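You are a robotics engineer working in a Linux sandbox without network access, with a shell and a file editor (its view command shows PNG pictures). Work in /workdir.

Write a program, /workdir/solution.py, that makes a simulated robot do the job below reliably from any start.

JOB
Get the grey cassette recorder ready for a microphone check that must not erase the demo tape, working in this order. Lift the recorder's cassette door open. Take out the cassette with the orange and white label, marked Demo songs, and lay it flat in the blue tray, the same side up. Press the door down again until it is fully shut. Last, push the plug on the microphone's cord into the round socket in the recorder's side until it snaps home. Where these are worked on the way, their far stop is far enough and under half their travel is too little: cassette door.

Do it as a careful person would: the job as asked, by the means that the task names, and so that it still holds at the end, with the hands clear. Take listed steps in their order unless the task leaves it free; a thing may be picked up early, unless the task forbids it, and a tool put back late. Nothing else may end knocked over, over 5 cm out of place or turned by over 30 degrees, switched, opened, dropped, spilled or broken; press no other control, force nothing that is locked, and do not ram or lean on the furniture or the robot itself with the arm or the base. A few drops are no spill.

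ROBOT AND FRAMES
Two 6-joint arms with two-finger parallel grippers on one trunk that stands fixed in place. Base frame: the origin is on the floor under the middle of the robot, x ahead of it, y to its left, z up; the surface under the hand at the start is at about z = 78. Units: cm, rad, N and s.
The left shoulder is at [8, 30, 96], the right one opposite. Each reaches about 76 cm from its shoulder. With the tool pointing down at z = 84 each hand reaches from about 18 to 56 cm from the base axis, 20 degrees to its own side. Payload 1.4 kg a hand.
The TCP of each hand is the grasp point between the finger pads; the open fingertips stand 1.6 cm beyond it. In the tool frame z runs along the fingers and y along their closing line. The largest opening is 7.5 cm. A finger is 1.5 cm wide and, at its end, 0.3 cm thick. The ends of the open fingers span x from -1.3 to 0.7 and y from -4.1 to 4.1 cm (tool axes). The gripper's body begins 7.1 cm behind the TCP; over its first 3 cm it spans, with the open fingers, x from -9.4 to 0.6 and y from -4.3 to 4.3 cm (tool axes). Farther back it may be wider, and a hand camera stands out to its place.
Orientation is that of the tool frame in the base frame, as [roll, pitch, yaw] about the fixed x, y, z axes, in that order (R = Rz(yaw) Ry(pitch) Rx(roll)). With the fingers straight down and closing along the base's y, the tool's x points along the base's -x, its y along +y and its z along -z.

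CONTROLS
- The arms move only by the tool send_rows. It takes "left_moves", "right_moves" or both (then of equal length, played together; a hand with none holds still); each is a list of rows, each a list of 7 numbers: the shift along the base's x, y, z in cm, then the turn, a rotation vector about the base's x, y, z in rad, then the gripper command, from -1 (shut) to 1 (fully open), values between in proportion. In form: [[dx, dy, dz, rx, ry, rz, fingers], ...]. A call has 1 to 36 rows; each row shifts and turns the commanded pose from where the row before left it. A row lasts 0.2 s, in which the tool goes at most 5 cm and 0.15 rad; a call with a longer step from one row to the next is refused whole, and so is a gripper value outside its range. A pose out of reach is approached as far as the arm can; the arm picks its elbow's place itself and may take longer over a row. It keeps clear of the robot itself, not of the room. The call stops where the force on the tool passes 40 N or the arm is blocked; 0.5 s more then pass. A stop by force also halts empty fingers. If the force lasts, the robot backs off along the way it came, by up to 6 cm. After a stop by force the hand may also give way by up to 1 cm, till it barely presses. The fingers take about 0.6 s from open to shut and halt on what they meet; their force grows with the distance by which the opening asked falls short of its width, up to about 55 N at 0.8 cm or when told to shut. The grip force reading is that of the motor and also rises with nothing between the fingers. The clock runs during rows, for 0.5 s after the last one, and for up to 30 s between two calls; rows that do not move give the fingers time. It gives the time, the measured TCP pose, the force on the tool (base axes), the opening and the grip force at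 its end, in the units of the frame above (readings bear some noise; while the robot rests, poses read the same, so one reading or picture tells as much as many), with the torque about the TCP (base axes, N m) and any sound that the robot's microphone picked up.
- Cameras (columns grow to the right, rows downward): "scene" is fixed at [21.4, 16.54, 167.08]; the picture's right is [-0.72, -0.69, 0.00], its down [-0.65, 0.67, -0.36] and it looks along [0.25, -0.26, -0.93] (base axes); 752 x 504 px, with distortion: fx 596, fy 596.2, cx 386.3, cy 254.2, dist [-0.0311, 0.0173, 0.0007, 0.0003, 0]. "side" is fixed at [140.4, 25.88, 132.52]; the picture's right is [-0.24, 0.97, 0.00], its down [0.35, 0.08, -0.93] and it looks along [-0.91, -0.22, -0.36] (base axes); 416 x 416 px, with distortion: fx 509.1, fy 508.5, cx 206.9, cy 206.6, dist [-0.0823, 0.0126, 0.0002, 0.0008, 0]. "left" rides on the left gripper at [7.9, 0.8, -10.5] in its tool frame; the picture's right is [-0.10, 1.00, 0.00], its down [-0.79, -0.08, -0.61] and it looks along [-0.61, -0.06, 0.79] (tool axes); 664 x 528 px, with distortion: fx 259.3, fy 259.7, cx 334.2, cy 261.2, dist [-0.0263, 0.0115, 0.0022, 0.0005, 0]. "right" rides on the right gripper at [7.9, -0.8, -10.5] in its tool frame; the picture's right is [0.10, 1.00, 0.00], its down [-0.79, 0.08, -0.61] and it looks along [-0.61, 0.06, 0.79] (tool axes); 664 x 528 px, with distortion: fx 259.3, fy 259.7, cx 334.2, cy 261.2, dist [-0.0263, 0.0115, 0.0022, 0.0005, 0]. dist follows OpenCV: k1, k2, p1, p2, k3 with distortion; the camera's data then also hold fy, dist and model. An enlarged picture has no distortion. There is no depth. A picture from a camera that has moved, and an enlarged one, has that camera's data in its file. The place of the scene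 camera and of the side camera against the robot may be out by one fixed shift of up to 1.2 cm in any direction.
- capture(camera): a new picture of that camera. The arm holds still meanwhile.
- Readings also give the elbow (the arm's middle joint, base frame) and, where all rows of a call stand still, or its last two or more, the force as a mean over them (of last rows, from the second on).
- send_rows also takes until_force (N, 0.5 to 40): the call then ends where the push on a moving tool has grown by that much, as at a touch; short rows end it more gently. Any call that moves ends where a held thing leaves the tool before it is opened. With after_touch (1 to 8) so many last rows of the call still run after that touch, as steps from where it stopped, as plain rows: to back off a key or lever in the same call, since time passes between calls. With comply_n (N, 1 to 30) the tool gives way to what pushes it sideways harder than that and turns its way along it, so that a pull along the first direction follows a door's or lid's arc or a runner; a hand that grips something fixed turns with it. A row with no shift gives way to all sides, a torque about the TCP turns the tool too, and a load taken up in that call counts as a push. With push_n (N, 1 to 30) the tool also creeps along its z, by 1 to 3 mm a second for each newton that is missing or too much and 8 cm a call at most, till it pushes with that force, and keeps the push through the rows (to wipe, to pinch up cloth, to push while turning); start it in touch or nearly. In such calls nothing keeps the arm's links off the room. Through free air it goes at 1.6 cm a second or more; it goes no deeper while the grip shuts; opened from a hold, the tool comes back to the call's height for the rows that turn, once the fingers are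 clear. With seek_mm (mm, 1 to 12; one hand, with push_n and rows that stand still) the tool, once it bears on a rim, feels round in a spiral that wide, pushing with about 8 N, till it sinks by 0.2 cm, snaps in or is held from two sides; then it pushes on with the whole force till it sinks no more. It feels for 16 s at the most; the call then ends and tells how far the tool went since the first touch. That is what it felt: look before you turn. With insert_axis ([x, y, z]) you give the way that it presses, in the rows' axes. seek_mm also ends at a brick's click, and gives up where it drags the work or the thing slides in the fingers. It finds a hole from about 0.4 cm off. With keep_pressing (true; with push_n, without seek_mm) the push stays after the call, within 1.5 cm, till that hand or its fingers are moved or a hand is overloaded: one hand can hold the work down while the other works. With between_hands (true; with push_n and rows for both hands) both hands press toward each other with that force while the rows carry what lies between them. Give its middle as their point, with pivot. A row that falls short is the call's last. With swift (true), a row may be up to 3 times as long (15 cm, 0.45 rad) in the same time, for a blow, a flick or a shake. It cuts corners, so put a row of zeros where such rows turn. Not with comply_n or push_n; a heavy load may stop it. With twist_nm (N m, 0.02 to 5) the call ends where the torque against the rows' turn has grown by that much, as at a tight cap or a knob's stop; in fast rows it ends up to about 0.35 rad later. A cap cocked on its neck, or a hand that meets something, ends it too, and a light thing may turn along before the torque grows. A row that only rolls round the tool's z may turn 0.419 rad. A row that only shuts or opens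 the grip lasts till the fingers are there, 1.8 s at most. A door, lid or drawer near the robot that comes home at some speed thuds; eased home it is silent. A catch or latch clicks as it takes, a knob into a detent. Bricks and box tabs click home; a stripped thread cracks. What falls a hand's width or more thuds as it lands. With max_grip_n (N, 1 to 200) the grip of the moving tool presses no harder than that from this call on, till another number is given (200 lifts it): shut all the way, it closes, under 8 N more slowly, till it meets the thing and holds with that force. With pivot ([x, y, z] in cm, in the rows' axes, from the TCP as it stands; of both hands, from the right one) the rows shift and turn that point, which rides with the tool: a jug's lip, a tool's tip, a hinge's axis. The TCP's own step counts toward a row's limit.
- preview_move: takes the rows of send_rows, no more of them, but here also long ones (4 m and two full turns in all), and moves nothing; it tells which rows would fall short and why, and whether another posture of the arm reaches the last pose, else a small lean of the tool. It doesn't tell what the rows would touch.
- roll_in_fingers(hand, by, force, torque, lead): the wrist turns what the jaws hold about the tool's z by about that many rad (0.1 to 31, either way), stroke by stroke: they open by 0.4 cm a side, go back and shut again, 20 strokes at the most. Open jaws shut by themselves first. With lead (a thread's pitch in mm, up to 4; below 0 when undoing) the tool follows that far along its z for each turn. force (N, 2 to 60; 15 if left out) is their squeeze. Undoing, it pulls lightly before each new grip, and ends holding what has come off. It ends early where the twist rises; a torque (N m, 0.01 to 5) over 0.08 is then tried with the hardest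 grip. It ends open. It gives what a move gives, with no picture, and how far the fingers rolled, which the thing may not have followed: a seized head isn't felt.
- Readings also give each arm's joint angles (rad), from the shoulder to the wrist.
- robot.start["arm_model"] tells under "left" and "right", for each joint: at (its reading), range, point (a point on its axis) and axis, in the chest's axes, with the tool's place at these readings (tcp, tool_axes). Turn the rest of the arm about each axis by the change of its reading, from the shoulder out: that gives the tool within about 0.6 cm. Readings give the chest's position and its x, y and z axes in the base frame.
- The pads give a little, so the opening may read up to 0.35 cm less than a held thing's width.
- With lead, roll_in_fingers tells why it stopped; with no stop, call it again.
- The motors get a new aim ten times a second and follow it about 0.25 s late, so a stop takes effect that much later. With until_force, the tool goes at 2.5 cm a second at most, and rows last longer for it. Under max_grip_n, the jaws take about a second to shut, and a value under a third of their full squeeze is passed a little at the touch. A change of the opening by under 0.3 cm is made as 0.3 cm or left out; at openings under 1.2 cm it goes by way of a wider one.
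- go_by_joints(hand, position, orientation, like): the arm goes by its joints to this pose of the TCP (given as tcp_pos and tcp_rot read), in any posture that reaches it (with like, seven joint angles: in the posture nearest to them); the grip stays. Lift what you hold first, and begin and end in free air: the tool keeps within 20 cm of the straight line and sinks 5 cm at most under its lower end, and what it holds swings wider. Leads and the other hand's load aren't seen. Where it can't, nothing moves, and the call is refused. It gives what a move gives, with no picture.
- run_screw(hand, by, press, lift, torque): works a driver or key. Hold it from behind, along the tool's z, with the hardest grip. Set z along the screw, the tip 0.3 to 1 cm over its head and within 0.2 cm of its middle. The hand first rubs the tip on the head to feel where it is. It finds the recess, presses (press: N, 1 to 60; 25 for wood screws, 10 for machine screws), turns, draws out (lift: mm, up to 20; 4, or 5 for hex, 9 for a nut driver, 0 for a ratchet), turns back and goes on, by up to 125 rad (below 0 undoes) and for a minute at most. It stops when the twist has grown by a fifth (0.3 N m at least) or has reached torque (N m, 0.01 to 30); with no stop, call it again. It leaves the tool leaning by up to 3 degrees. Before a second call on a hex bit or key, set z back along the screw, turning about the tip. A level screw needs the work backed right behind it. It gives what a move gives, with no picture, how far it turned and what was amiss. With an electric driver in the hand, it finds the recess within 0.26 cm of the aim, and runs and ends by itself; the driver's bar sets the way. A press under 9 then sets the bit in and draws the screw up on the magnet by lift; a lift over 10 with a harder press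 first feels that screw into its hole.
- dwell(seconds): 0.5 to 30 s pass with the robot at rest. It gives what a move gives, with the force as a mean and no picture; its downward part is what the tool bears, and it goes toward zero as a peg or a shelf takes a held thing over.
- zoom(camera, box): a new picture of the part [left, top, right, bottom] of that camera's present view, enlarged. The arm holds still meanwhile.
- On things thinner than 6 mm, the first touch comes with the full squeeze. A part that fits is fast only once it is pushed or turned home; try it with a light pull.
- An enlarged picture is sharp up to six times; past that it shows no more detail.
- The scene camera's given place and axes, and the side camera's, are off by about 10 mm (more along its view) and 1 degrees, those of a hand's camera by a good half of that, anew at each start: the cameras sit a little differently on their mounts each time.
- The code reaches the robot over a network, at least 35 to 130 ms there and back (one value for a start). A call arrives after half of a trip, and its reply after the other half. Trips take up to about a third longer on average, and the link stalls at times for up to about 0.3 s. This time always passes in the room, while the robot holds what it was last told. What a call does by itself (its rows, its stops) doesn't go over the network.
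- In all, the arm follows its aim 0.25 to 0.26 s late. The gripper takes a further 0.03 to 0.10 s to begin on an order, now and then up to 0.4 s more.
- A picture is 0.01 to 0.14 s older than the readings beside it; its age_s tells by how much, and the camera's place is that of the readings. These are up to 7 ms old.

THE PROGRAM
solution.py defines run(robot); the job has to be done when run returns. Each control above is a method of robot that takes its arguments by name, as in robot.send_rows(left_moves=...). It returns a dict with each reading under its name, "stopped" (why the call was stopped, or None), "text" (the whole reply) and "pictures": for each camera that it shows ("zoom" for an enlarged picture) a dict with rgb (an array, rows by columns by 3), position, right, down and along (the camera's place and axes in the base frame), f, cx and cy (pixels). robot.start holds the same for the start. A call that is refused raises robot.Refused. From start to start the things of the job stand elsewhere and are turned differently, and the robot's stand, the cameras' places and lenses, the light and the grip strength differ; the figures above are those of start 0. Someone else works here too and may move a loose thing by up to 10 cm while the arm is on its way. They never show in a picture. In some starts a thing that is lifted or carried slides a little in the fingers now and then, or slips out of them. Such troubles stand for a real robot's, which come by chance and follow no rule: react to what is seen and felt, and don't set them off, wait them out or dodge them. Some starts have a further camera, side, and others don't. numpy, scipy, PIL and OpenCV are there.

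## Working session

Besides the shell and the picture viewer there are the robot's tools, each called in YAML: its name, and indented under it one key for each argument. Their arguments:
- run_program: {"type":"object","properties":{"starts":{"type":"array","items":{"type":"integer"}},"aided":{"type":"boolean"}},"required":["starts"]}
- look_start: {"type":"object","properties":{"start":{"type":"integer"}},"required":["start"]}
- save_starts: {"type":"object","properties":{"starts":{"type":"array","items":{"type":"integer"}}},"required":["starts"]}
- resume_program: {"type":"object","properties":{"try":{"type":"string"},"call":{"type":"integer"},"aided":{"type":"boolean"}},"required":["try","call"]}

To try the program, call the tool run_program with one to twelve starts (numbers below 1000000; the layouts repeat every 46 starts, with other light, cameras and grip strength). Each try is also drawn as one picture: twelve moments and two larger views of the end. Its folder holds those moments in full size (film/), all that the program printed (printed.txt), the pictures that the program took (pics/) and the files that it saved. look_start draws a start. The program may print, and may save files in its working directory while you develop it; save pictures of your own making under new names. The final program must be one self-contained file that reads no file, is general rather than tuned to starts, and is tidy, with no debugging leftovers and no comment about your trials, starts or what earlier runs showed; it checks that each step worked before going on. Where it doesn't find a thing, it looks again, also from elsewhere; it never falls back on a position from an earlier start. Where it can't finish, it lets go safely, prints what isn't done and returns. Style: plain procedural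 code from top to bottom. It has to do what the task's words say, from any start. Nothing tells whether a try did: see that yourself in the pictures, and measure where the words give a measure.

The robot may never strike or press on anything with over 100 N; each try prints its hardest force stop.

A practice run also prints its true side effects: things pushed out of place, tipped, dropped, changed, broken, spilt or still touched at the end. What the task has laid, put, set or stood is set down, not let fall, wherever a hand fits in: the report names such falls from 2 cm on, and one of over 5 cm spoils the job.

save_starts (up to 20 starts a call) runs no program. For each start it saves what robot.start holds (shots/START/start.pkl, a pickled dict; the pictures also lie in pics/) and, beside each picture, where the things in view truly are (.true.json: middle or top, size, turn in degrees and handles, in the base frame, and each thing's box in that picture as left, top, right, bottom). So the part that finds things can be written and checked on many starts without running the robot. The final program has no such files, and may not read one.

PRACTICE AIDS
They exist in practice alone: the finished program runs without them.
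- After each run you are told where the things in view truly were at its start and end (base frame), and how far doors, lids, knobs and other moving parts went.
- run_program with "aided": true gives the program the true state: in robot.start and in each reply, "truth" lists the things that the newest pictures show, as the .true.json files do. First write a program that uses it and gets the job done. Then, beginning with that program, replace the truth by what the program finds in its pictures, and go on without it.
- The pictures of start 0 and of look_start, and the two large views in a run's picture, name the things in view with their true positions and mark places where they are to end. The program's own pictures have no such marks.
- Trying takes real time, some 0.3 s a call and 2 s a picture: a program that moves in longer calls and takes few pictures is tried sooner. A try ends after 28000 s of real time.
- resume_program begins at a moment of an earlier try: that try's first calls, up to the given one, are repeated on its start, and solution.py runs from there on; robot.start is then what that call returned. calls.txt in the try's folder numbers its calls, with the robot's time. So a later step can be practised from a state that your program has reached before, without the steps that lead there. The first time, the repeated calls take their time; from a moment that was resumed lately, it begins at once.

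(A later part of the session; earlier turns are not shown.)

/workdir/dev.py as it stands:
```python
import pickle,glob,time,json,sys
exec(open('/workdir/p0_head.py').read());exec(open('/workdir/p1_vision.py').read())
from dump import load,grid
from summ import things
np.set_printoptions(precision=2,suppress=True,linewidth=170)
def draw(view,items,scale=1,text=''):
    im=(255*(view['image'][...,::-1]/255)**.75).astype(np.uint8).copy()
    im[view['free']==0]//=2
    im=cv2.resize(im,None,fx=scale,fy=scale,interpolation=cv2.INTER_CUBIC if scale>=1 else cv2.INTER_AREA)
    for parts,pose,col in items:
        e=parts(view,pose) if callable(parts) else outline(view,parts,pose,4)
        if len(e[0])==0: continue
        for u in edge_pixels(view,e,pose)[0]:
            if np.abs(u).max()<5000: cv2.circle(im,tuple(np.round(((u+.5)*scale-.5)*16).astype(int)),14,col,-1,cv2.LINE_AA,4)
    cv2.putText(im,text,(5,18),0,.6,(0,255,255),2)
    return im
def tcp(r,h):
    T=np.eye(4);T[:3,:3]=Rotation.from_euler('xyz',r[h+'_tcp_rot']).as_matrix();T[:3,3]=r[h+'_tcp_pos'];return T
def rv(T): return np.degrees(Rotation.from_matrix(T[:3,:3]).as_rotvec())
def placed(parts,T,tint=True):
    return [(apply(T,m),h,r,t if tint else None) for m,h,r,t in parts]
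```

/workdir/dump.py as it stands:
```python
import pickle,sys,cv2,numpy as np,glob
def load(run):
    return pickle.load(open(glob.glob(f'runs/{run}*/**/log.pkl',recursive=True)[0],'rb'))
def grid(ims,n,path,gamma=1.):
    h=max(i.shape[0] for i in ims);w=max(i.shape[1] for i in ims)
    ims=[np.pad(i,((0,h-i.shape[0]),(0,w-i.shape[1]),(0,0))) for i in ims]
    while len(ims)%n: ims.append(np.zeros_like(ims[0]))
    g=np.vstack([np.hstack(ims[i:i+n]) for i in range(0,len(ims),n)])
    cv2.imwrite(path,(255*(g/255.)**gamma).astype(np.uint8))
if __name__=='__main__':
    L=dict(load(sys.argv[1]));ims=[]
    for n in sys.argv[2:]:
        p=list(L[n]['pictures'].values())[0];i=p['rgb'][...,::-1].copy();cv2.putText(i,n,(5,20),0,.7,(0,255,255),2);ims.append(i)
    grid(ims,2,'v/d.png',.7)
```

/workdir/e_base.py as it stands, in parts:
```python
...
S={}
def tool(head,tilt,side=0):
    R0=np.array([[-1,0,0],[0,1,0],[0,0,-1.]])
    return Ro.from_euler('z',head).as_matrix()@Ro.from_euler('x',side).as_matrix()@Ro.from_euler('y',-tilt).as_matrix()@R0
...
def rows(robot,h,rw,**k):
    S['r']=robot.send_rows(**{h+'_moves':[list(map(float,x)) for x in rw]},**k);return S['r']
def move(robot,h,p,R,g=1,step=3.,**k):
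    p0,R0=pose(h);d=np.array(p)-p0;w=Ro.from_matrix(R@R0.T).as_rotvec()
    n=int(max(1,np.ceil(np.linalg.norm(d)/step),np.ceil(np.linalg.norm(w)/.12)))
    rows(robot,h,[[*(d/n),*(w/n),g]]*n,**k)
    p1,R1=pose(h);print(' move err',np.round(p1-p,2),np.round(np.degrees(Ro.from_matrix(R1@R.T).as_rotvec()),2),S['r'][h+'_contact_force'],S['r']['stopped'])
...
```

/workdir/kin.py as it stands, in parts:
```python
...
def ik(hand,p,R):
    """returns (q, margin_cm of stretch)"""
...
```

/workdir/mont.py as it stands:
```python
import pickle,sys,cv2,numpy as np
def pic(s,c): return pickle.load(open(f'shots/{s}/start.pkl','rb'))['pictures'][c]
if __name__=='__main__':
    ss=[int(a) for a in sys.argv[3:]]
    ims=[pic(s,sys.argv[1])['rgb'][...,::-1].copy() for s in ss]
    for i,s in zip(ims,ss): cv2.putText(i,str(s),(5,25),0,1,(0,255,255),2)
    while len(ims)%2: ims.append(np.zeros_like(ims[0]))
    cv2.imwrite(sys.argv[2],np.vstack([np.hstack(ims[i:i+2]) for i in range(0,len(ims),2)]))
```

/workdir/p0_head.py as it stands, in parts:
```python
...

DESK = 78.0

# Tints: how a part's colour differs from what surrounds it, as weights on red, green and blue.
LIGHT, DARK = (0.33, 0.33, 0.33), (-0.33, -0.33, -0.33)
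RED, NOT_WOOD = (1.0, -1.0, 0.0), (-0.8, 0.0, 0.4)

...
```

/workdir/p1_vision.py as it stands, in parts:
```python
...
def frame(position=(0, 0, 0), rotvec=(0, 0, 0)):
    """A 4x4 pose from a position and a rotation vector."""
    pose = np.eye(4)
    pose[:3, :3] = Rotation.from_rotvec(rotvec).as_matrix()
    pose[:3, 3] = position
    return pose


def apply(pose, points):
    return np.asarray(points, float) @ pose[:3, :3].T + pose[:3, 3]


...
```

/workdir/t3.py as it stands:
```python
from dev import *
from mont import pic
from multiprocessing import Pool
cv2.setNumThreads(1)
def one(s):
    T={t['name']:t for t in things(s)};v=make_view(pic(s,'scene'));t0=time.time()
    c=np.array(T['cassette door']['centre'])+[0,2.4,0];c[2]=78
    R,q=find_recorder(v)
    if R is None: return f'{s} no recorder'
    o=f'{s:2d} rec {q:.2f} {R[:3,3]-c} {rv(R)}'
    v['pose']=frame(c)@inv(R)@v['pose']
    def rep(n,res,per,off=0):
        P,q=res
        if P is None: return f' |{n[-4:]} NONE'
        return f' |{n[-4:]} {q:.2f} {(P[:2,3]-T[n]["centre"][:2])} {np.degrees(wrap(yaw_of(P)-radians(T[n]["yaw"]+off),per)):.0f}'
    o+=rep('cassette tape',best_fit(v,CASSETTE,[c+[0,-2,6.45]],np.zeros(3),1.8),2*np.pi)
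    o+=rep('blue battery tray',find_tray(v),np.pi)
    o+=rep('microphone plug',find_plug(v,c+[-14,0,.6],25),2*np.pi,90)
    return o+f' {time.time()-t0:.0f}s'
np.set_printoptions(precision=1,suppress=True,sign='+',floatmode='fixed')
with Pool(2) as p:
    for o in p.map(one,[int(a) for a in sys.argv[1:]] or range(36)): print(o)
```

```bash
cd /workdir && cat > e3.py <<'EOF'
def run(robot):
    S['r']=robot.start
    h='left';out=[]
    def step(d,tag,w=(0,0,0),**k):
        r=rows(robot,h,[[*d,*w,1]],**k);out.append((tag,d,w,{k:v for k,v in r.items() if k!='pictures'}))
    move(robot,h,[40,22,92],tool(0,0.6))
    out.append(('s',None,None,{k:v for k,v in S['r'].items() if k!='pictures'}))
    for ax in range(3):
        for sg,n in ((1,4),(-1,7),(1,5)):
            for i in range(n): step(np.eye(3)[ax]*.3*sg,'xyz'[ax])
    for k in range(4):
        big=np.array([[2,2,-2],[-2,-2,2],[2,-2,2],[-2,2,-2]][k],float)
        step(big,'big')
        d=np.array([1,1,1.])*.6
        rw=[[*(d*a),0,0,0,1] for a in (1,-1.8,1.4,-1.0,.6,-.2)]
        r=rows(robot,h,rw);out.append(('dither',np.zeros(3),None,{k:v for k,v in r.items() if k!='pictures'}))
    r=robot.dwell(seconds=3);out.append(('dwell',np.zeros(3),None,{k:v for k,v in r.items() if k!='pictures'}))
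    pickle.dump(out,open('log.pkl','wb'))
EOF
cat e_base.py e3.py > solution.py
```

```text
(no output)
```

run_program:
  starts: [0]

```text
start 0: the program ran to its end; ended at 54 s after 58 calls; force stops 0; side effects: none; picture: runs/005_start0/film.png
truly, at the start (base frame, cm): cassette door middle [54.0, 7.6, 83.8], turned to -0.0 degrees (shut 0.0, open 100.0); cassette tape middle [54.0, 8.0, 84.5], turned 0.0 degrees; blue battery tray middle [52.9, -19.1, 78.7], turned 98.0 degrees; microphone plug middle [37.2, 10.1, 78.6], turned -100.0 degrees; recorder microphone socket middle [46.5, 7.0, 80.4], turned -90.0 degrees; microphone cord middle [35.6, 29.4, 79.0]; recorder mains cord middle [60.9, 24.1, 81.5]; usb stick middle [60.6, -32.5, 78.4], turned 90.0 degrees; usb stick middle [60.6, -36.0, 78.4], turned 90.0 degrees; cassette recorder middle [54.0, 10.0, 80.5], turned 0.0 degrees; rechargeable battery middle [64.0, -27.0, 78.7], turned -180.0 degrees; tempo weight middle [60.4, 46.7, 92.2], slid to 4.0 (shut 0.0, open 8.5); rechargeable battery middle [64.0, -23.0, 78.7], turned -180.0 degrees; metronome catch middle [58.4, 48.4, 81.5], slid to 1.59 (shut 0.0, open 1.6); microphone middle [48.6, 52.8, 79.9], turned 145.0 degrees; rechargeable battery middle [64.0, -20.0, 78.7], turned -180.0 degrees
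truly, at the end (base frame, cm): cassette door middle [54.0, 7.6, 83.8], turned to -0.0 degrees (shut 0.0, open 100.0); cassette tape middle [54.0, 8.0, 84.5], turned 0.0 degrees; blue battery tray middle [52.9, -19.1, 78.7], turned 98.0 degrees; microphone plug middle [37.2, 10.1, 78.6], turned -100.0 degrees; recorder microphone socket middle [46.5, 7.0, 80.4], turned -90.0 degrees; microphone cord middle [35.6, 29.4, 79.0]; cassette recorder middle [54.0, 10.0, 80.5], turned 0.0 degrees; usb stick middle [60.6, -32.5, 78.4], turned 90.0 degrees; recorder mains cord middle [60.9, 24.1, 81.5]; usb stick middle [60.6, -36.0, 78.4], turned 90.0 degrees; rechargeable battery middle [64.0, -27.0, 78.7], turned -180.0 degrees; recorder record button middle [48.9, -0.6, 83.2], slid to -0.0 (shut 0.0, open 0.3); rechargeable battery middle [64.0, -23.0, 78.7], turned -180.0 degrees; recorder play button middle [52.3, -0.6, 83.2], slid to -0.0 (shut 0.0, open 0.3); rechargeable battery middle [64.0, -20.0, 78.7], turned -180.0 degrees; recorder volume knob middle [59.2, 2.0, 83.7], turned to 135.0 degrees (shut 0.0, open 270.0)
truly, parts that move: cassette door turns from 0 (shut) to 100 (open) degrees: -0 at the start, -0 to -0 on the way, -0 at the end; tempo weight slides from 0 (shut) to 85 (open) mm: 40 at the start, 40 to 40 on the way, 40 at the end; metronome catch slides from 0 (shut) to 16 (open) mm: 15.9 at the start, 15.9 to 15.9 on the way, 15.9 at the end; recorder record button slides from 0 (shut) to 3 (open) mm: -0 at the start, -0 to -0 on the way, -0 at the end; recorder play button slides from 0 (shut) to 3 (open) mm: -0 at the start, -0 to -0 on the way, -0 at the end; recorder rewind button slides from 0 (shut) to 3 (open) mm: -0 at the start, -0 to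 -0 on the way, -0 at the end; recorder volume knob turns from 0 (shut) to 270 (open) degrees: 135 at the start, 135 to 135 on the way, 135 at the end
 move err [ 0.07 -0.01 -0.03] [-0.07  0.57 -0.26] [4.6, -1.8, 0.8] None
```

```bash
cd /workdir && python3 -c "
from dev import *
L=load('005')
p0=np.array(L[0][3]['left_tcp_pos']);c=np.zeros(3);q0=np.array(L[0][3]['left_joint angles']);T0=tcp(L[0][3],'left')
print(L[0][3]['text'])
for tag,d,w,r in L[1:]:
    c=c+d;print(tag,c,np.array(r['left_tcp_pos'])-p0-c,rv(tcp(r,'left')@inv(T0)).round(1),((np.array(r['left_joint angles'])-q0)*1000).astype(int),r['left_contact_force'])
"
```

```text
t: 1.8
left_tcp_pos: [40.07, 21.99, 91.97]
left_tcp_rot: [-3.14, 0.59, 3.138]
left_contact_force: [4.6, -1.8, 0.8]
left_torque: [0.0, 0.11, -0.07]
left_width: 7.51
left_grasp_force: 0.1
left_joint angles: [0.272, -0.014, 0.0, 2.145, 0.438, 1.717, 0.225]
left_elbow: [7.6, 29.6, 122.39]
right_tcp_pos: [39.8, -30.23, 88.41]
right_tcp_rot: [-3.135, 0.003, -3.14]
right_contact_force: [-0.3, 0.7, -0.2]
right_torque: [0.01, -0.02, 0.0]
right_width: 7.51
right_grasp_force: 0.1
right_joint angles: [-0.003, 0.468, 0.0, 1.628, 1.042, 1.578, -0.003]
right_elbow: [19.89, -30.0, 119.6]
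left joints allow a turn about the tool's z of: [2.443, -1.92]
chest position: [-0.01, 0.01, 96.01]
chest axes: [[1.0, 0.0, 0.0], [0.0, 1.0, 0.0], [0.0, 0.0, 1.0]]
x [0.3 0.  0. ] [-0.29 -0.02 -0.02] [ 0.   0.1 -0.1] [2 2 0 0 0 0 0] [-2.7, 2.0, -1.4]
x [0.6 0.  0. ] [-0.56  0.04 -0.08] [0.1 0.2 0.1] [ 0  5  0 -2  0  0  0] [-3.7, 1.5, -1.6]
x [0.9 0.  0. ] [-0.53 -0.05 -0.16] [0.1 0.2 0.2] [ -1  17   0 -12  -3   0   0] [-3.6, 0.6, -0.4]
x [1.2 0.  0. ] [-0.39 -0.09 -0.08] [0.  0.  0.2] [ -3  31   0 -28  -3   0   0] [-4.0, 1.1, -1.2]
x [0.9 0.  0. ] [-0.12 -0.14 -0.07] [0.  0.  0.1] [ -1  30   0 -28  -3   0   0] [1.2, -0.4, -0.3]
x [0.6 0.  0. ] [-0.01 -0.08 -0.23] [0.  0.1 0.1] [ -1  28   0 -16  -7   0   0] [4.0, -1.7, 0.5]
x [0.3 0.  0. ] [ 0.05 -0.08 -0.15] [0. 0. 0.] [ 0 16  0 -8 -7  0  0] [3.8, -0.8, 0.3]
x [-0.  0.  0.] [ 0.08 -0.05 -0.09] [-0.  -0.1  0. ] [ 2  4  0  1 -7  2  2] [3.8, 0.8, 0.4]
x [-0.3  0.   0. ] [ 0.09 -0.04 -0.1 ] [-0.  -0.1  0. ] [ 6 -9  0 12 -7  4  4] [4.3, 0.3, -0.1]
x [-0.6  0.   0. ] [ 0.21 -0.09  0.04] [-0.1 -0.4  0.1] [  7 -19   0  19  -7   6   7] [3.2, -1.5, 1.1]
x [-0.9  0.   0. ] [ 0.2  -0.06 -0.07] [-0.  -0.3  0.1] [ 10 -28   0  31  -7   6   9] [3.6, -0.8, 0.3]
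x [-0.6  0.   0. ] [-0.09 -0.03 -0.08] [-0.  -0.2  0.1] [  9 -28   0  31  -7   6   9] [0.3, 0.2, -0.5]
x [-0.3  0.   0. ] [-0.36  0.07 -0.1 ] [-0.  -0.2  0.3] [  7 -26   0  29  -7   6   9] [-3.5, 1.1, -0.9]
x [-0.  0.  0.] [-0.43  0.   -0.14] [-0.  -0.1  0.4] [  6 -16   0  20  -7   6   9] [-2.9, 0.8, -2.1]
x [0.3 0.  0. ] [-0.37 -0.08 -0.02] [-0.  -0.3  0.3] [ 6 -4  0  7 -7  6  9] [-3.4, 2.1, -1.4]
x [0.6 0.  0. ] [-0.39 -0.02 -0.1 ] [ 0.  -0.1  0.5] [ 2  7  0 -3 -7  6  7] [-3.5, 0.2, -0.7]
y [0.6 0.3 0. ] [-0.29  0.09 -0.1 ] [ 0.2 -0.1  0.6] [-10   7   0  -3  -7   4  -2] [-2.5, -0.3, -0.4]
y [0.6 0.6 0. ] [-0.24  0.03 -0.1 ] [0.2 0.  0.6] [-19   7   0  -3  -7  -1  -9] [-1.5, -0.4, -0.4]
y [0.6 0.9 0. ] [-0.21 -0.08 -0.1 ] [0.2 0.  0.6] [-26   7   0  -3  -7  -5 -16] [0.2, -0.1, -0.2]
y [0.6 1.2 0. ] [-0.15 -0.09 -0.12] [0.2 0.1 0.6] [-36   9   0  -3  -7 -12 -22] [0.7, -1.3, 0.6]
y [0.6 0.9 0. ] [-0.19  0.06 -0.11] [0.2 0.1 0.4] [-31   9   0  -3  -7 -10 -22] [0.6, 0.6, 0.7]
y [0.6 0.6 0. ] [-0.15  0.03 -0.06] [ 0.1 -0.2  0.2] [-21   7   0  -3 -12  -8 -17] [0.4, 1.0, 1.0]
y [0.6 0.3 0. ] [-0.21  0.03 -0.04] [ 0.  -0.3  0. ] [-12   7   0  -3 -12  -3 -10] [-1.1, 1.3, 0.2]
y [ 0.6 -0.   0. ] [-0.24  0.13 -0.05] [ 0.1 -0.4  0. ] [ -5   7   0  -3 -12   0  -5] [-1.5, 0.8, -1.1]
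y [ 0.6 -0.3  0. ] [-0.27  0.12  0.01] [ 0.1 -0.5  0.1] [  6   7   0  -3 -12   6   4] [-2.0, 1.7, 1.3]
y [ 0.6 -0.6  0. ] [-0.28  0.09  0.05] [ 0.1 -0.6  0.1] [ 15   9   0  -7 -12  12  11] [-3.3, 2.7, -1.1]
y [ 0.6 -0.9  0. ] [-0.22  0.11  0.11] [-0.  -0.7  0. ] [ 24  12   0 -10 -12  18  18] [-2.0, 2.4, -1.8]
y [ 0.6 -0.6  0. ] [-0.18 -0.05  0.12] [-0.  -0.7  0.2] [ 18  12   0 -10 -12  16  17] [-2.5, 0.4, -0.1]
y [ 0.6 -0.3  0. ] [-0.12 -0.07  0.08] [ 0.1 -0.7  0.6] [ 11  12   0 -10 -12  16  15] [-1.4, -0.5, 1.3]
y [ 0.6 -0.   0. ] [-0.04 -0.05  0.09] [ 0.2 -0.7  0.6] [  2  12   0 -10 -12  12   9] [-0.1, -0.2, 0.4]
y [0.6 0.3 0. ] [-0.02 -0.06  0.05] [ 0.2 -0.5  0.7] [ -7  12   0  -8 -12   6   0] [3.4, -1.1, 0.6]
y [0.6 0.6 0. ] [-0.05 -0.04 -0.04] [ 0.2 -0.4  0.7] [-17  12   0  -7 -12   2  -9] [3.2, -1.8, 1.0]
z [0.6 0.6 0.3] [-0.1  -0.03 -0.35] [ 0.3 -0.2  0.6] [-17  12   0  -7  -9   2  -9] [0.7, -1.2, -1.7]
z [0.6 0.6 0.6] [-0.18 -0.03 -0.64] [0.4 0.  0.7] [-17  12   0  -8  -2   2  -9] [-0.2, 0.4, -5.3]
z [0.6 0.6 0.9] [-0.2  0.  -0.6] [0.4 0.  0.7] [-17   5   0 -16  12   2  -9] [0.5, -0.6, -2.4]
z [0.6 0.6 1.2] [-0.19 -0.02 -0.44] [ 0.3 -0.2  0.6] [-15   0   0 -29  26   2  -9] [-3.7, 1.1, -2.7]
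z [0.6 0.6 0.9] [-0.16  0.01 -0.14] [ 0.3 -0.2  0.6] [-17   0   0 -28  25   2  -9] [1.9, -1.5, 0.4]
z [0.6 0.6 0.6] [-0.06 -0.05  0.15] [ 0.2 -0.6  0.6] [-17  -2   0 -25  16   2  -9] [3.5, -2.4, 2.0]
z [0.6 0.6 0.3] [-0.09 -0.02  0.19] [ 0.2 -0.7  0.6] [-17   0   0 -14   2   2 -10] [1.8, -1.2, 1.6]
z [ 0.6  0.6 -0. ] [-0.04 -0.07  0.41] [ 0.2 -0.9  0.6] [-17   0   0 -10  -7   2  -9] [0.4, -1.8, 1.7]
z [ 0.6  0.6 -0.3] [ 0.04 -0.07  0.45] [ 0.1 -1.1  0.6] [-17   4   0   0 -23   2  -9] [-0.6, -0.1, 2.7]
z [ 0.6  0.6 -0.6] [ 0.01 -0.04  0.52] [ 0.1 -1.   0.6] [-17   5   0   4 -31   2 -10] [0.3, -0.5, 2.2]
z [ 0.6  0.6 -0.9] [ 0.03 -0.06  0.46] [ 0.  -1.1  0.6] [-17  11   0  16 -44   2 -10] [-0.4, 0.0, 2.2]
z [ 0.6  0.6 -0.6] [-0.01 -0.05  0.17] [ 0.1 -1.   0.5] [-17   9   0  16 -43   2 -10] [-1.8, 0.2, -0.8]
z [ 0.6  0.6 -0.3] [-0.19  0.01 -0.16] [ 0.2 -0.5  0.6] [-17   9   0  16 -34   0 -10] [-2.3, 0.3, -1.6]
z [ 0.6  0.6 -0. ] [-0.17  0.04 -0.31] [ 0.2 -0.4  0.6] [-19   9   0   7 -24   0 -10] [-2.2, -0.3, -4.0]
z [0.6 0.6 0.3] [-0.22  0.05 -0.44] [ 0.3 -0.1  0.6] [-19   9   0  -2 -10   0 -10] [0.8, -1.6, -2.8]
z [0.6 0.6 0.6] [-0.24  0.02 -0.54] [ 0.3 -0.   0.5] [-17   7   0  -8   0   0 -10] [-2.7, 1.2, -3.3]
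big [ 2.6  2.6 -1.4] [-0.22 -0.14 -0.1 ] [ 0.2 -0.6  0.6] [-90  79   0 -12 -87 -40 -71] [-5.5, -0.5, -0.3]
dither [ 2.6  2.6 -1.4] [-0.01 -0.1   0.02] [ 0.2 -0.7  0.4] [-94  84   0 -19 -85 -45 -77] [-0.6, 0.7, 0.1]
big [0.6 0.6 0.6] [ 0.12 -0.12 -0.22] [-0.  -0.7  0. ] [-21   7   0 -16  -5  -8 -19] [5.0, -0.9, 0.4]
dither [0.6 0.6 0.6] [-0.22 -0.01 -0.27] [ 0.2 -0.1  0.3] [-19   4   0 -16   9  -3 -14] [0.2, -0.7, -0.6]
big [ 2.6 -1.4  2.6] [-0.29  0.09  0.15] [-0.1 -1.   0.1] [  22   57    0 -163   93   18   18] [-5.4, 2.2, -2.1]
dither [ 2.6 -1.4  2.6] [-0.04  0.04  0.23] [-0.  -0.9  0.3] [  22   68    0 -179  100   20   20] [-1.0, 0.3, -0.8]
big [0.6 0.6 0.6] [ 0.04  0.05 -0.22] [ 0.3 -0.2  0.6] [-21  11   0 -24  11   0 -12] [4.7, -2.7, -0.4]
dither [0.6 0.6 0.6] [-0.09  0.   -0.19] [ 0.2 -0.2  0.3] [-21   5   0 -20  11  -5 -16] [1.0, -0.3, -0.8]
dwell [0.6 0.6 0.6] [-0.09 -0.01 -0.18] [ 0.2 -0.2  0.3] [-21   5   0 -20  11  -5 -16] [1.0, -0.6, -0.9]
```

```bash
cd /workdir && python3 dump.py 004_start13 right2 right6 left13 left19 && python3 -c "
import pickle,numpy as np
for s in range(0,36,5):
    d=pickle.load(open(f'shots/{s}/start.pkl','rb'));print(d['chest position'],d['left_tcp_pos'],d['pictures']['left']['f'],d['pictures']['left']['rgb'].shape,d['pictures']['scene']['position'],d['pictures']['scene']['f'])
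print(d['arm_model']['right'])
"
```

```text
[-0.01, 0.01, 96.01] [39.7, 29.78, 88.54] 259.3 (528, 664, 3) [ 21.4   16.54 167.08] 596.0
[-0.01, 0.02, 95.99] [39.78, 30.28, 88.5] 259.3 (528, 664, 3) [ 48.8   18.41 169.39] 661.3
[0.01, -0.01, 96.02] [39.74, 30.13, 88.47] 259.3 (528, 664, 3) [ 21.74  12.07 168.01] 630.2
[-0.0, -0.01, 96.01] [39.74, 29.93, 88.5] 259.3 (528, 664, 3) [ 24.4   -8.62 169.73] 630.9
[0.0, -0.0, 96.01] [39.32, 30.01, 88.84] 259.3 (528, 664, 3) [ 60.48  -1.31 173.14] 612.6
[-0.0, -0.01, 96.0] [39.94, 30.37, 88.53] 259.3 (528, 664, 3) [ 28.55  16.35 167.43] 581.0
[0.02, 0.01, 95.98] [39.69, 30.0, 88.49] 259.3 (528, 664, 3) [ 23.6  -18.14 165.65] 630.2
[0.01, 0.02, 96.02] [39.78, 30.0, 88.54] 259.3 (528, 664, 3) [ 37.21  -2.73 170.62] 661.3
{'at': [0.00175, 0.4674, 0.0, 1.627, 1.04406, 1.57725, -0.00401], 'range': [[-2.58309, 3.01942], [-1.53589, 2.05949], [0.0, 0.0], [0.03491, 3.05433], [-1.53589, 1.53589], [0.03491, 3.10669], [-2.05949, 2.05949]], 'point': [[6.0, -30.0, -4.09], [8.0, -29.99, 0.0], [8.0, -29.99, 0.0], [19.9, -29.97, 23.57], [44.11, -29.93, 16.51], [48.09, -29.93, 9.13], [44.15, -29.95, 5.58]], 'axis': [[0.0, 0.0, 1.0], [-0.0018, 1.0, 0.0], [0.0, 0.0, 0.0], [-0.0018, 1.0, 0.0], [-0.0018, 1.0, 0.0], [-1.0, -0.0018, -0.0031], [0.0031, -0.0064, -1.0]], 'slides': [False, False, False, False, False, False, False], 'tcp': [39.79, -30.07, -7.53], 'tool_axes': [[-1.0, -0.0058, -0.003], [-0.0058, 1.0, -0.0065], [0.0031, -0.0064, -1.0]]}
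```

View /workdir/v/d.png

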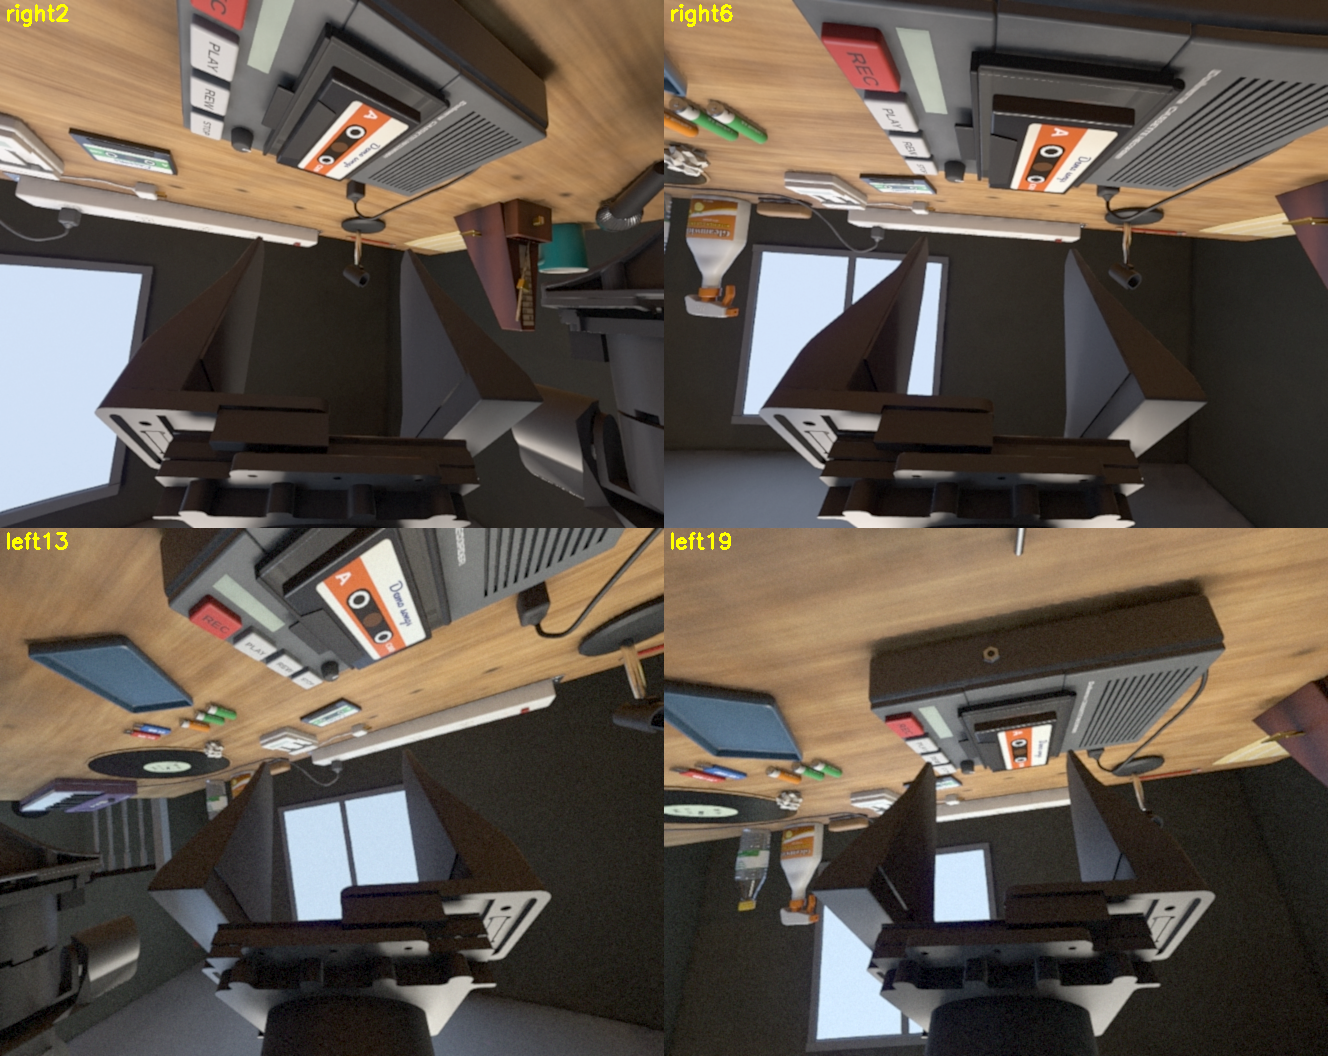

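```bash
cd /workdir
cat > p2_motion.py <<'EOF'


# ---------------------------------------------------------------- the arms

now = {}        # the latest readings
arms = {hand: {"shift": np.zeros(3), "turn": np.eye(3), "mount": np.eye(4), "grip": 1.0} for hand in SHOULDERS}
things = {"scene camera": np.eye(4)}       # the scene camera's correction, and each thing's last seen pose


def tool_pose(spot, heading, tilt, roll=0.0, point=TIP):
    """The tool's pose with its point on the spot, its fingers leaning by tilt towards heading."""
    pose = frame(spot, Rotation.from_euler("ZYZ", [heading, np.pi - tilt, roll]).as_rotvec())
    return pose @ frame(-np.asarray(point, float))


def raised(pose, height):
    return frame((0, 0, height)) @ pose


def reach_margin(hand, pose):
    """How far the arm stays from its limits at this pose, in cm of stretch or tenths of a rad."""
    wrist = apply(pose, (-4.4, 0, -16.63)) - SHOULDERS[hand]
    axes = frame(rotvec=(0, 0, -np.arctan2(wrist[1], wrist[0])))[:3, :3] @ pose[:3, :3]
    pitch, side, roll = Rotation.from_matrix(axes[:, [2, 1, 0]] * [1, 1, -1]).as_euler("YZX")
    out, up = norm(wrist[:2]) - 2 - 7.4 * np.cos(pitch), wrist[2] + 7.4 * np.sin(pitch)
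    upper, fore = 26.4, 25.2
    bend = np.arccos(np.clip((out ** 2 + up ** 2 - upper ** 2 - fore ** 2) / (2 * upper * fore), -1, 1))
    lean = np.arctan2(out, up) - np.arctan2(fore * np.sin(bend), upper + fore * np.cos(bend))
    nod = pitch - lean - bend + 1.33
    joints = 1.53 - abs(nod), 1.53 - abs(side), 2.05 - abs(roll), 2.8 - bend
    return min(upper + fore - np.hypot(out, up), 10 * min(joints))


def read_pose(hand):
    return frame(now[hand + "_tcp_pos"], Rotation.from_euler("xyz", now[hand + "_tcp_rot"]).as_rotvec())


def hand_pose(hand):
    """Where the tool truly is: its reading, corrected by what its camera last saw."""
    pose = read_pose(hand)
    pose[:3, 3] += arms[hand]["shift"]
    pose[:3, :3] = arms[hand]["turn"] @ pose[:3, :3]
    return pose


def correct_hand(hand, view, change):
    """Take in that a hand and its view truly lie displaced by change."""
    true, read = change @ hand_pose(hand), read_pose(hand)
    arms[hand].update(shift=true[:3, 3] - read[:3, 3], turn=true[:3, :3] @ read[:3, :3].T)
    view["pose"] = change @ view["pose"]


def gap(start, end):
    """The shift and the turn that lead from one pose to another."""
    return np.r_[end[:3, 3] - start[:3, 3], Rotation.from_matrix(end[:3, :3] @ start[:3, :3].T).as_rotvec()]


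def play(robot, hand, steps, **options):
    rows = [[*map(float, step), arms[hand]["grip"]] for step in steps]
    for first in range(0, len(rows), 36):
        now.update(robot.send_rows(**{hand + "_moves": rows[first:first + 36]}, **options))
        if now["stopped"]:
            break


def shift(robot, hand, way, pace=3.0, **options):
    """One straight move by a shift and a turn, at pace cm a row."""
    way = np.r_[way, np.zeros(6 - len(way))]
    count = int(max(norm(way[:3]) / pace, norm(way[3:]) / 0.12)) + 1
    play(robot, hand, [way / count] * count, **options)


def move(robot, hand, target, within=0.8, pace=3.0):
    """Go straight to a pose and make up for the joints' lag. Tells whether the tool got there."""
    shift(robot, hand, gap(hand_pose(hand), target), pace)
    for attempt in range(7):
        rest = gap(hand_pose(hand), target)
        if now["stopped"] or norm(rest[:3]) < within and norm(rest[3:]) < 0.02 + within / 20:
            return not now["stopped"]
        shift(robot, hand, rest * min(1, 1.0 / norm(rest[:3])) * [1, 1, 1, 0.5, 0.5, 0.5], pace)
    return False


def set_grip(robot, hand, width, force=200):
    arms[hand]["grip"] = float(np.clip(2 * width / OPENING - 1, -1, 1))
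    play(robot, hand, np.zeros((5, 6)), max_grip_n=force)
EOF
python3 - <<'EOF'
s=open('/workdir/p0_head.py').read()
s=s.replace('''DESK = 78.0
''','''DESK = 78.0
SHOULDERS = {"left": np.array([6.0, 30.0, 96.0]), "right": np.array([6.0, -30.0, 96.0])}
OPENING = 7.5
TIP = (0.65, 0.0, 1.45)     # midway between the fingertips' corners on the camera's side (tool frame)
''')
open('/workdir/p0_head.py','w').write(s)
s=open('/workdir/dev.py').read()
s=s.replace("exec(open('/workdir/p1_vision.py').read())","exec(open('/workdir/p1_vision.py').read());exec(open('/workdir/p2_motion.py').read())").replace("from summ import things","from summ import things as truth")
open('/workdir/dev.py','w').write(s)
EOF
sed -i 's/things(s)/truth(s)/' t3.py
cat > t5.py <<'EOF'
from dev import *
import kin
rng=np.random.default_rng(0)
for i in range(5):
    P=tool_pose([55,0,84]+rng.normal(size=3)*5,rng.normal()*.6,.8,rng.normal()*.3)
    q,s=kin.ik('right',P[:3,3],P[:3,:3]);print(q,s,reach_margin('right',P))
# reach over yaw for each recorder place
for rec in [(54,10),(59,15),(64,10),(69,5),(64,0)]:
  for hand in SHOULDERS:
    o=''
    for yaw in range(-110,111,10):
        best='  .'
        for tilt in range(15,71,5):
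            h=radians(yaw);tip=np.array([rec[0],rec[1]-2.5,84.1])-3.2*np.array([np.cos(h),np.sin(h),0])
            P=tool_pose(tip,h,radians(tilt));cam=apply(P,(8.3,0,-11))
            d=np.abs(cam[:2]-[rec[0],rec[1]+2])-[7.5,14.5]
            g=83.8 if norm(d.clip(0))<2.5 else 79.4
            if min(reach_margin(hand,P),reach_margin(hand,raised(P,5)))>1.5 and cam[2]>g+2.6: best=f'{tilt:3d}';break
        o+=best
    print(rec,hand[0],o)
print(' '*10,''.join(f'{y//10:3d}' for y in range(-110,111,10)))
EOF
python3 t5.py
```

```text
[ 0.64  0.77  1.27  0.38 -0.4   0.26] 6.741813894039588 6.717817382780709
[ 0.78  1.3   0.24  1.25 -0.73  0.68] -6.012860143209181 -6.0368566544680675
[ 0.74  1.05  1.39  0.12 -0.58  0.32] 8.268355844049331 8.244359332790452
[ 0.57  0.61  1.79 -0.03 -0.23  0.54] 14.694392725231083 12.531023795126126
[ 0.71  0.94  1.26  0.21 -0.35  0.63] 6.534612917137075 6.510616405878189
(54, 10) l   .  . 35 25 20 20 20 15 15 15 15 20 20 20 25 35  .  .  .  .  .  .  .
(54, 10) r   .  .  .  .  .  .  .  .  . 65 50 40 35 35 35 35 35 35 40 45 55  .  .
(59, 15) l   .  .  . 45 35 30 25 25 25 25 25 25 25 30 30 40  .  .  .  .  .  .  .
(59, 15) r   .  .  .  .  .  .  .  .  .  .  . 60 55 50 50 50 50 50 55 65  .  .  .
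(64, 10) l   .  .  .  .  . 45 40 40 35 35 35 40 40 45 55  .  .  .  .  .  .  .  .
(64, 10) r   .  .  .  .  .  .  .  .  .  .  . 60 55 50 50 50 55 55 65  .  .  .  .
(69, 5) l   .  .  .  .  .  . 55 50 50 50 50 55 60  .  .  .  .  .  .  .  .  .  .
(69, 5) r   .  .  .  .  .  .  .  .  .  .  . 60 60 55 55 55 60 65  .  .  .  .  .
(64, 0) l   .  .  .  .  .  . 50 45 45 45 50 50 60  .  .  .  .  .  .  .  .  .  .
(64, 0) r   .  .  .  .  .  .  .  .  . 55 50 45 40 40 40 40 45 50 55  .  .  .  .
           -11-10 -9 -8 -7 -6 -5 -4 -3 -2 -1  0  1  2  3  4  5  6  7  8  9 10 11
```

```bash
cd /workdir && python3 -c "
from dev import *
L=dict(load('004_start13'))
print(list(L))
for n in ['scene_rec','scene_tray','tips_left']:
    p=L[n]['pictures']['zoom'];print({k:(v if k!='rgb' else v.shape) for k,v in p.items()})
d=pickle.load(open('shots/13/start.pkl','rb'))
for c in ['scene','left']: print({k:(v if k!='rgb' else v.shape) for k,v in d['pictures'][c].items()})
"; cat e2.py
```

```text
['start', 'scene_rec', 'scene_keys', 'scene_tray', 'scene_plug', 'tips_right', 'right0', 'right1', 'right2', 'right3', 'right4', 'right5', 'right6', 'right7', 'right8', 'right9', 'right10', 'tips_left', 'left11', 'left12', 'left13', 'left14', 'left15', 'left16', 'left17', 'left18', 'left19', 'left20', 'left21']
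{'position': array([ 34.6 ,  -2.05, 171.36]), 'right': array([-0.44, -0.9 ,  0.  ]), 'down': array([-0.9 ,  0.44, -0.07]), 'along': array([ 0.06, -0.03, -1.  ]), 'f': 1495.7, 'cx': 705.0, 'cy': 350.8, 'age_s': 0.03, 'rgb': (503, 752, 3)}
{'position': array([ 34.6 ,  -2.05, 171.36]), 'right': array([-0.44, -0.9 ,  0.  ]), 'down': array([-0.9 ,  0.44, -0.07]), 'along': array([ 0.06, -0.03, -1.  ]), 'f': 2620.5, 'cx': 146.7, 'cy': 717.3, 'age_s': 0.029, 'rgb': (503, 752, 3)}
{'position': array([31.69, 31.1 , 99.18]), 'right': array([0.09, 1.  , 0.01]), 'down': array([ 0.79, -0.08,  0.61]), 'along': array([ 0.61, -0.05, -0.79]), 'f': 770.7, 'cx': 344.7, 'cy': 273.8, 'age_s': 0.049, 'rgb': (524, 664, 3)}
{'position': array([ 34.6 ,  -2.05, 171.36]), 'right': array([-0.44, -0.9 ,  0.  ]), 'down': array([-0.9 ,  0.44, -0.07]), 'along': array([ 0.06, -0.03, -1.  ]), 'f': 627.5, 'cx': 386.3, 'cy': 254.2, 'fy': 627.7, 'dist': array([-0.03,  0.02,  0.  ,  0.  ,  0.  ]), 'model': 'radial', 'age_s': 0.02, 'rgb': (504, 752, 3)}
{'position': array([31.69, 31.09, 99.17]), 'right': array([0.09, 1.  , 0.01]), 'down': array([ 0.79, -0.08,  0.61]), 'along': array([ 0.61, -0.05, -0.79]), 'f': 259.3, 'cx': 334.2, 'cy': 261.2, 'fy': 259.7, 'dist': array([-0.03,  0.01,  0.  ,  0.  ,  0.  ]), 'model': 'radial', 'age_s': 0.041, 'rgb': (528, 664, 3)}
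def run(robot):
    S['r']=robot.start;keep(robot.start,'start')
    P=robot.start['pictures']
    T={t['name']:t for t in robot.start['truth']}
    c=np.array(T['cassette door']['centre'])+[0,2.4,0];c[2]=0
    zoom_at(robot,'scene',P['scene'],c+[0,0,83],105,'scene_rec')
    zoom_at(robot,'scene',P['scene'],c+[0,-6,83],60,'scene_keys')
    zoom_at(robot,'scene',P['scene'],T['blue battery tray']['centre'],60,'scene_tray')
    zoom_at(robot,'scene',P['scene'],T['microphone plug']['centre'],45,'scene_plug')
    k=0
    for h,home,sgn in(('right',[40,-30,92],1),('left',[40,30,92],-1)):
        keep(robot.zoom(camera=h,box=[220,170,440,345]),'tips_'+h)
        for (dx,dy,z,hd,ti) in [(-12,-4*sgn,97,25,15),(-9,-4*sgn,96,25,30),(-4,-4,95,25,45),(-3,-4,92,25,45),(-3,-4,89.5,25,45),(-3,-4,89.5,25,55),(-3,-4,92,0,50),(-3,-4,92,55,50),(-10,-3,90,0,35),(-14,-3,85,0,35),(-14,-3,96,0,20)]:
            p=c+[dx,dy,z];R=tool(np.radians(hd*sgn),np.radians(ti))
            for i in range(2): move(robot,h,p,R)
            r=robot.capture(camera=h);r['state']=S['r'];keep(r,f'{h}{k}');k+=1
        move(robot,h,home,tool(0,0))
```

```bash
cd /workdir && python3 mont.py left v/a.png 9 3 18 27 && python3 mont.py right v/b.png 9 3 18 27 && python3 -c "
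import cv2,numpy as np
a=np.hstack([cv2.imread('v/a.png'),cv2.imread('v/b.png')]);cv2.imwrite('v/d.png',cv2.resize(a,None,fx=.5,fy=.5,interpolation=cv2.INTER_AREA))"
```

```text
(no output)
```

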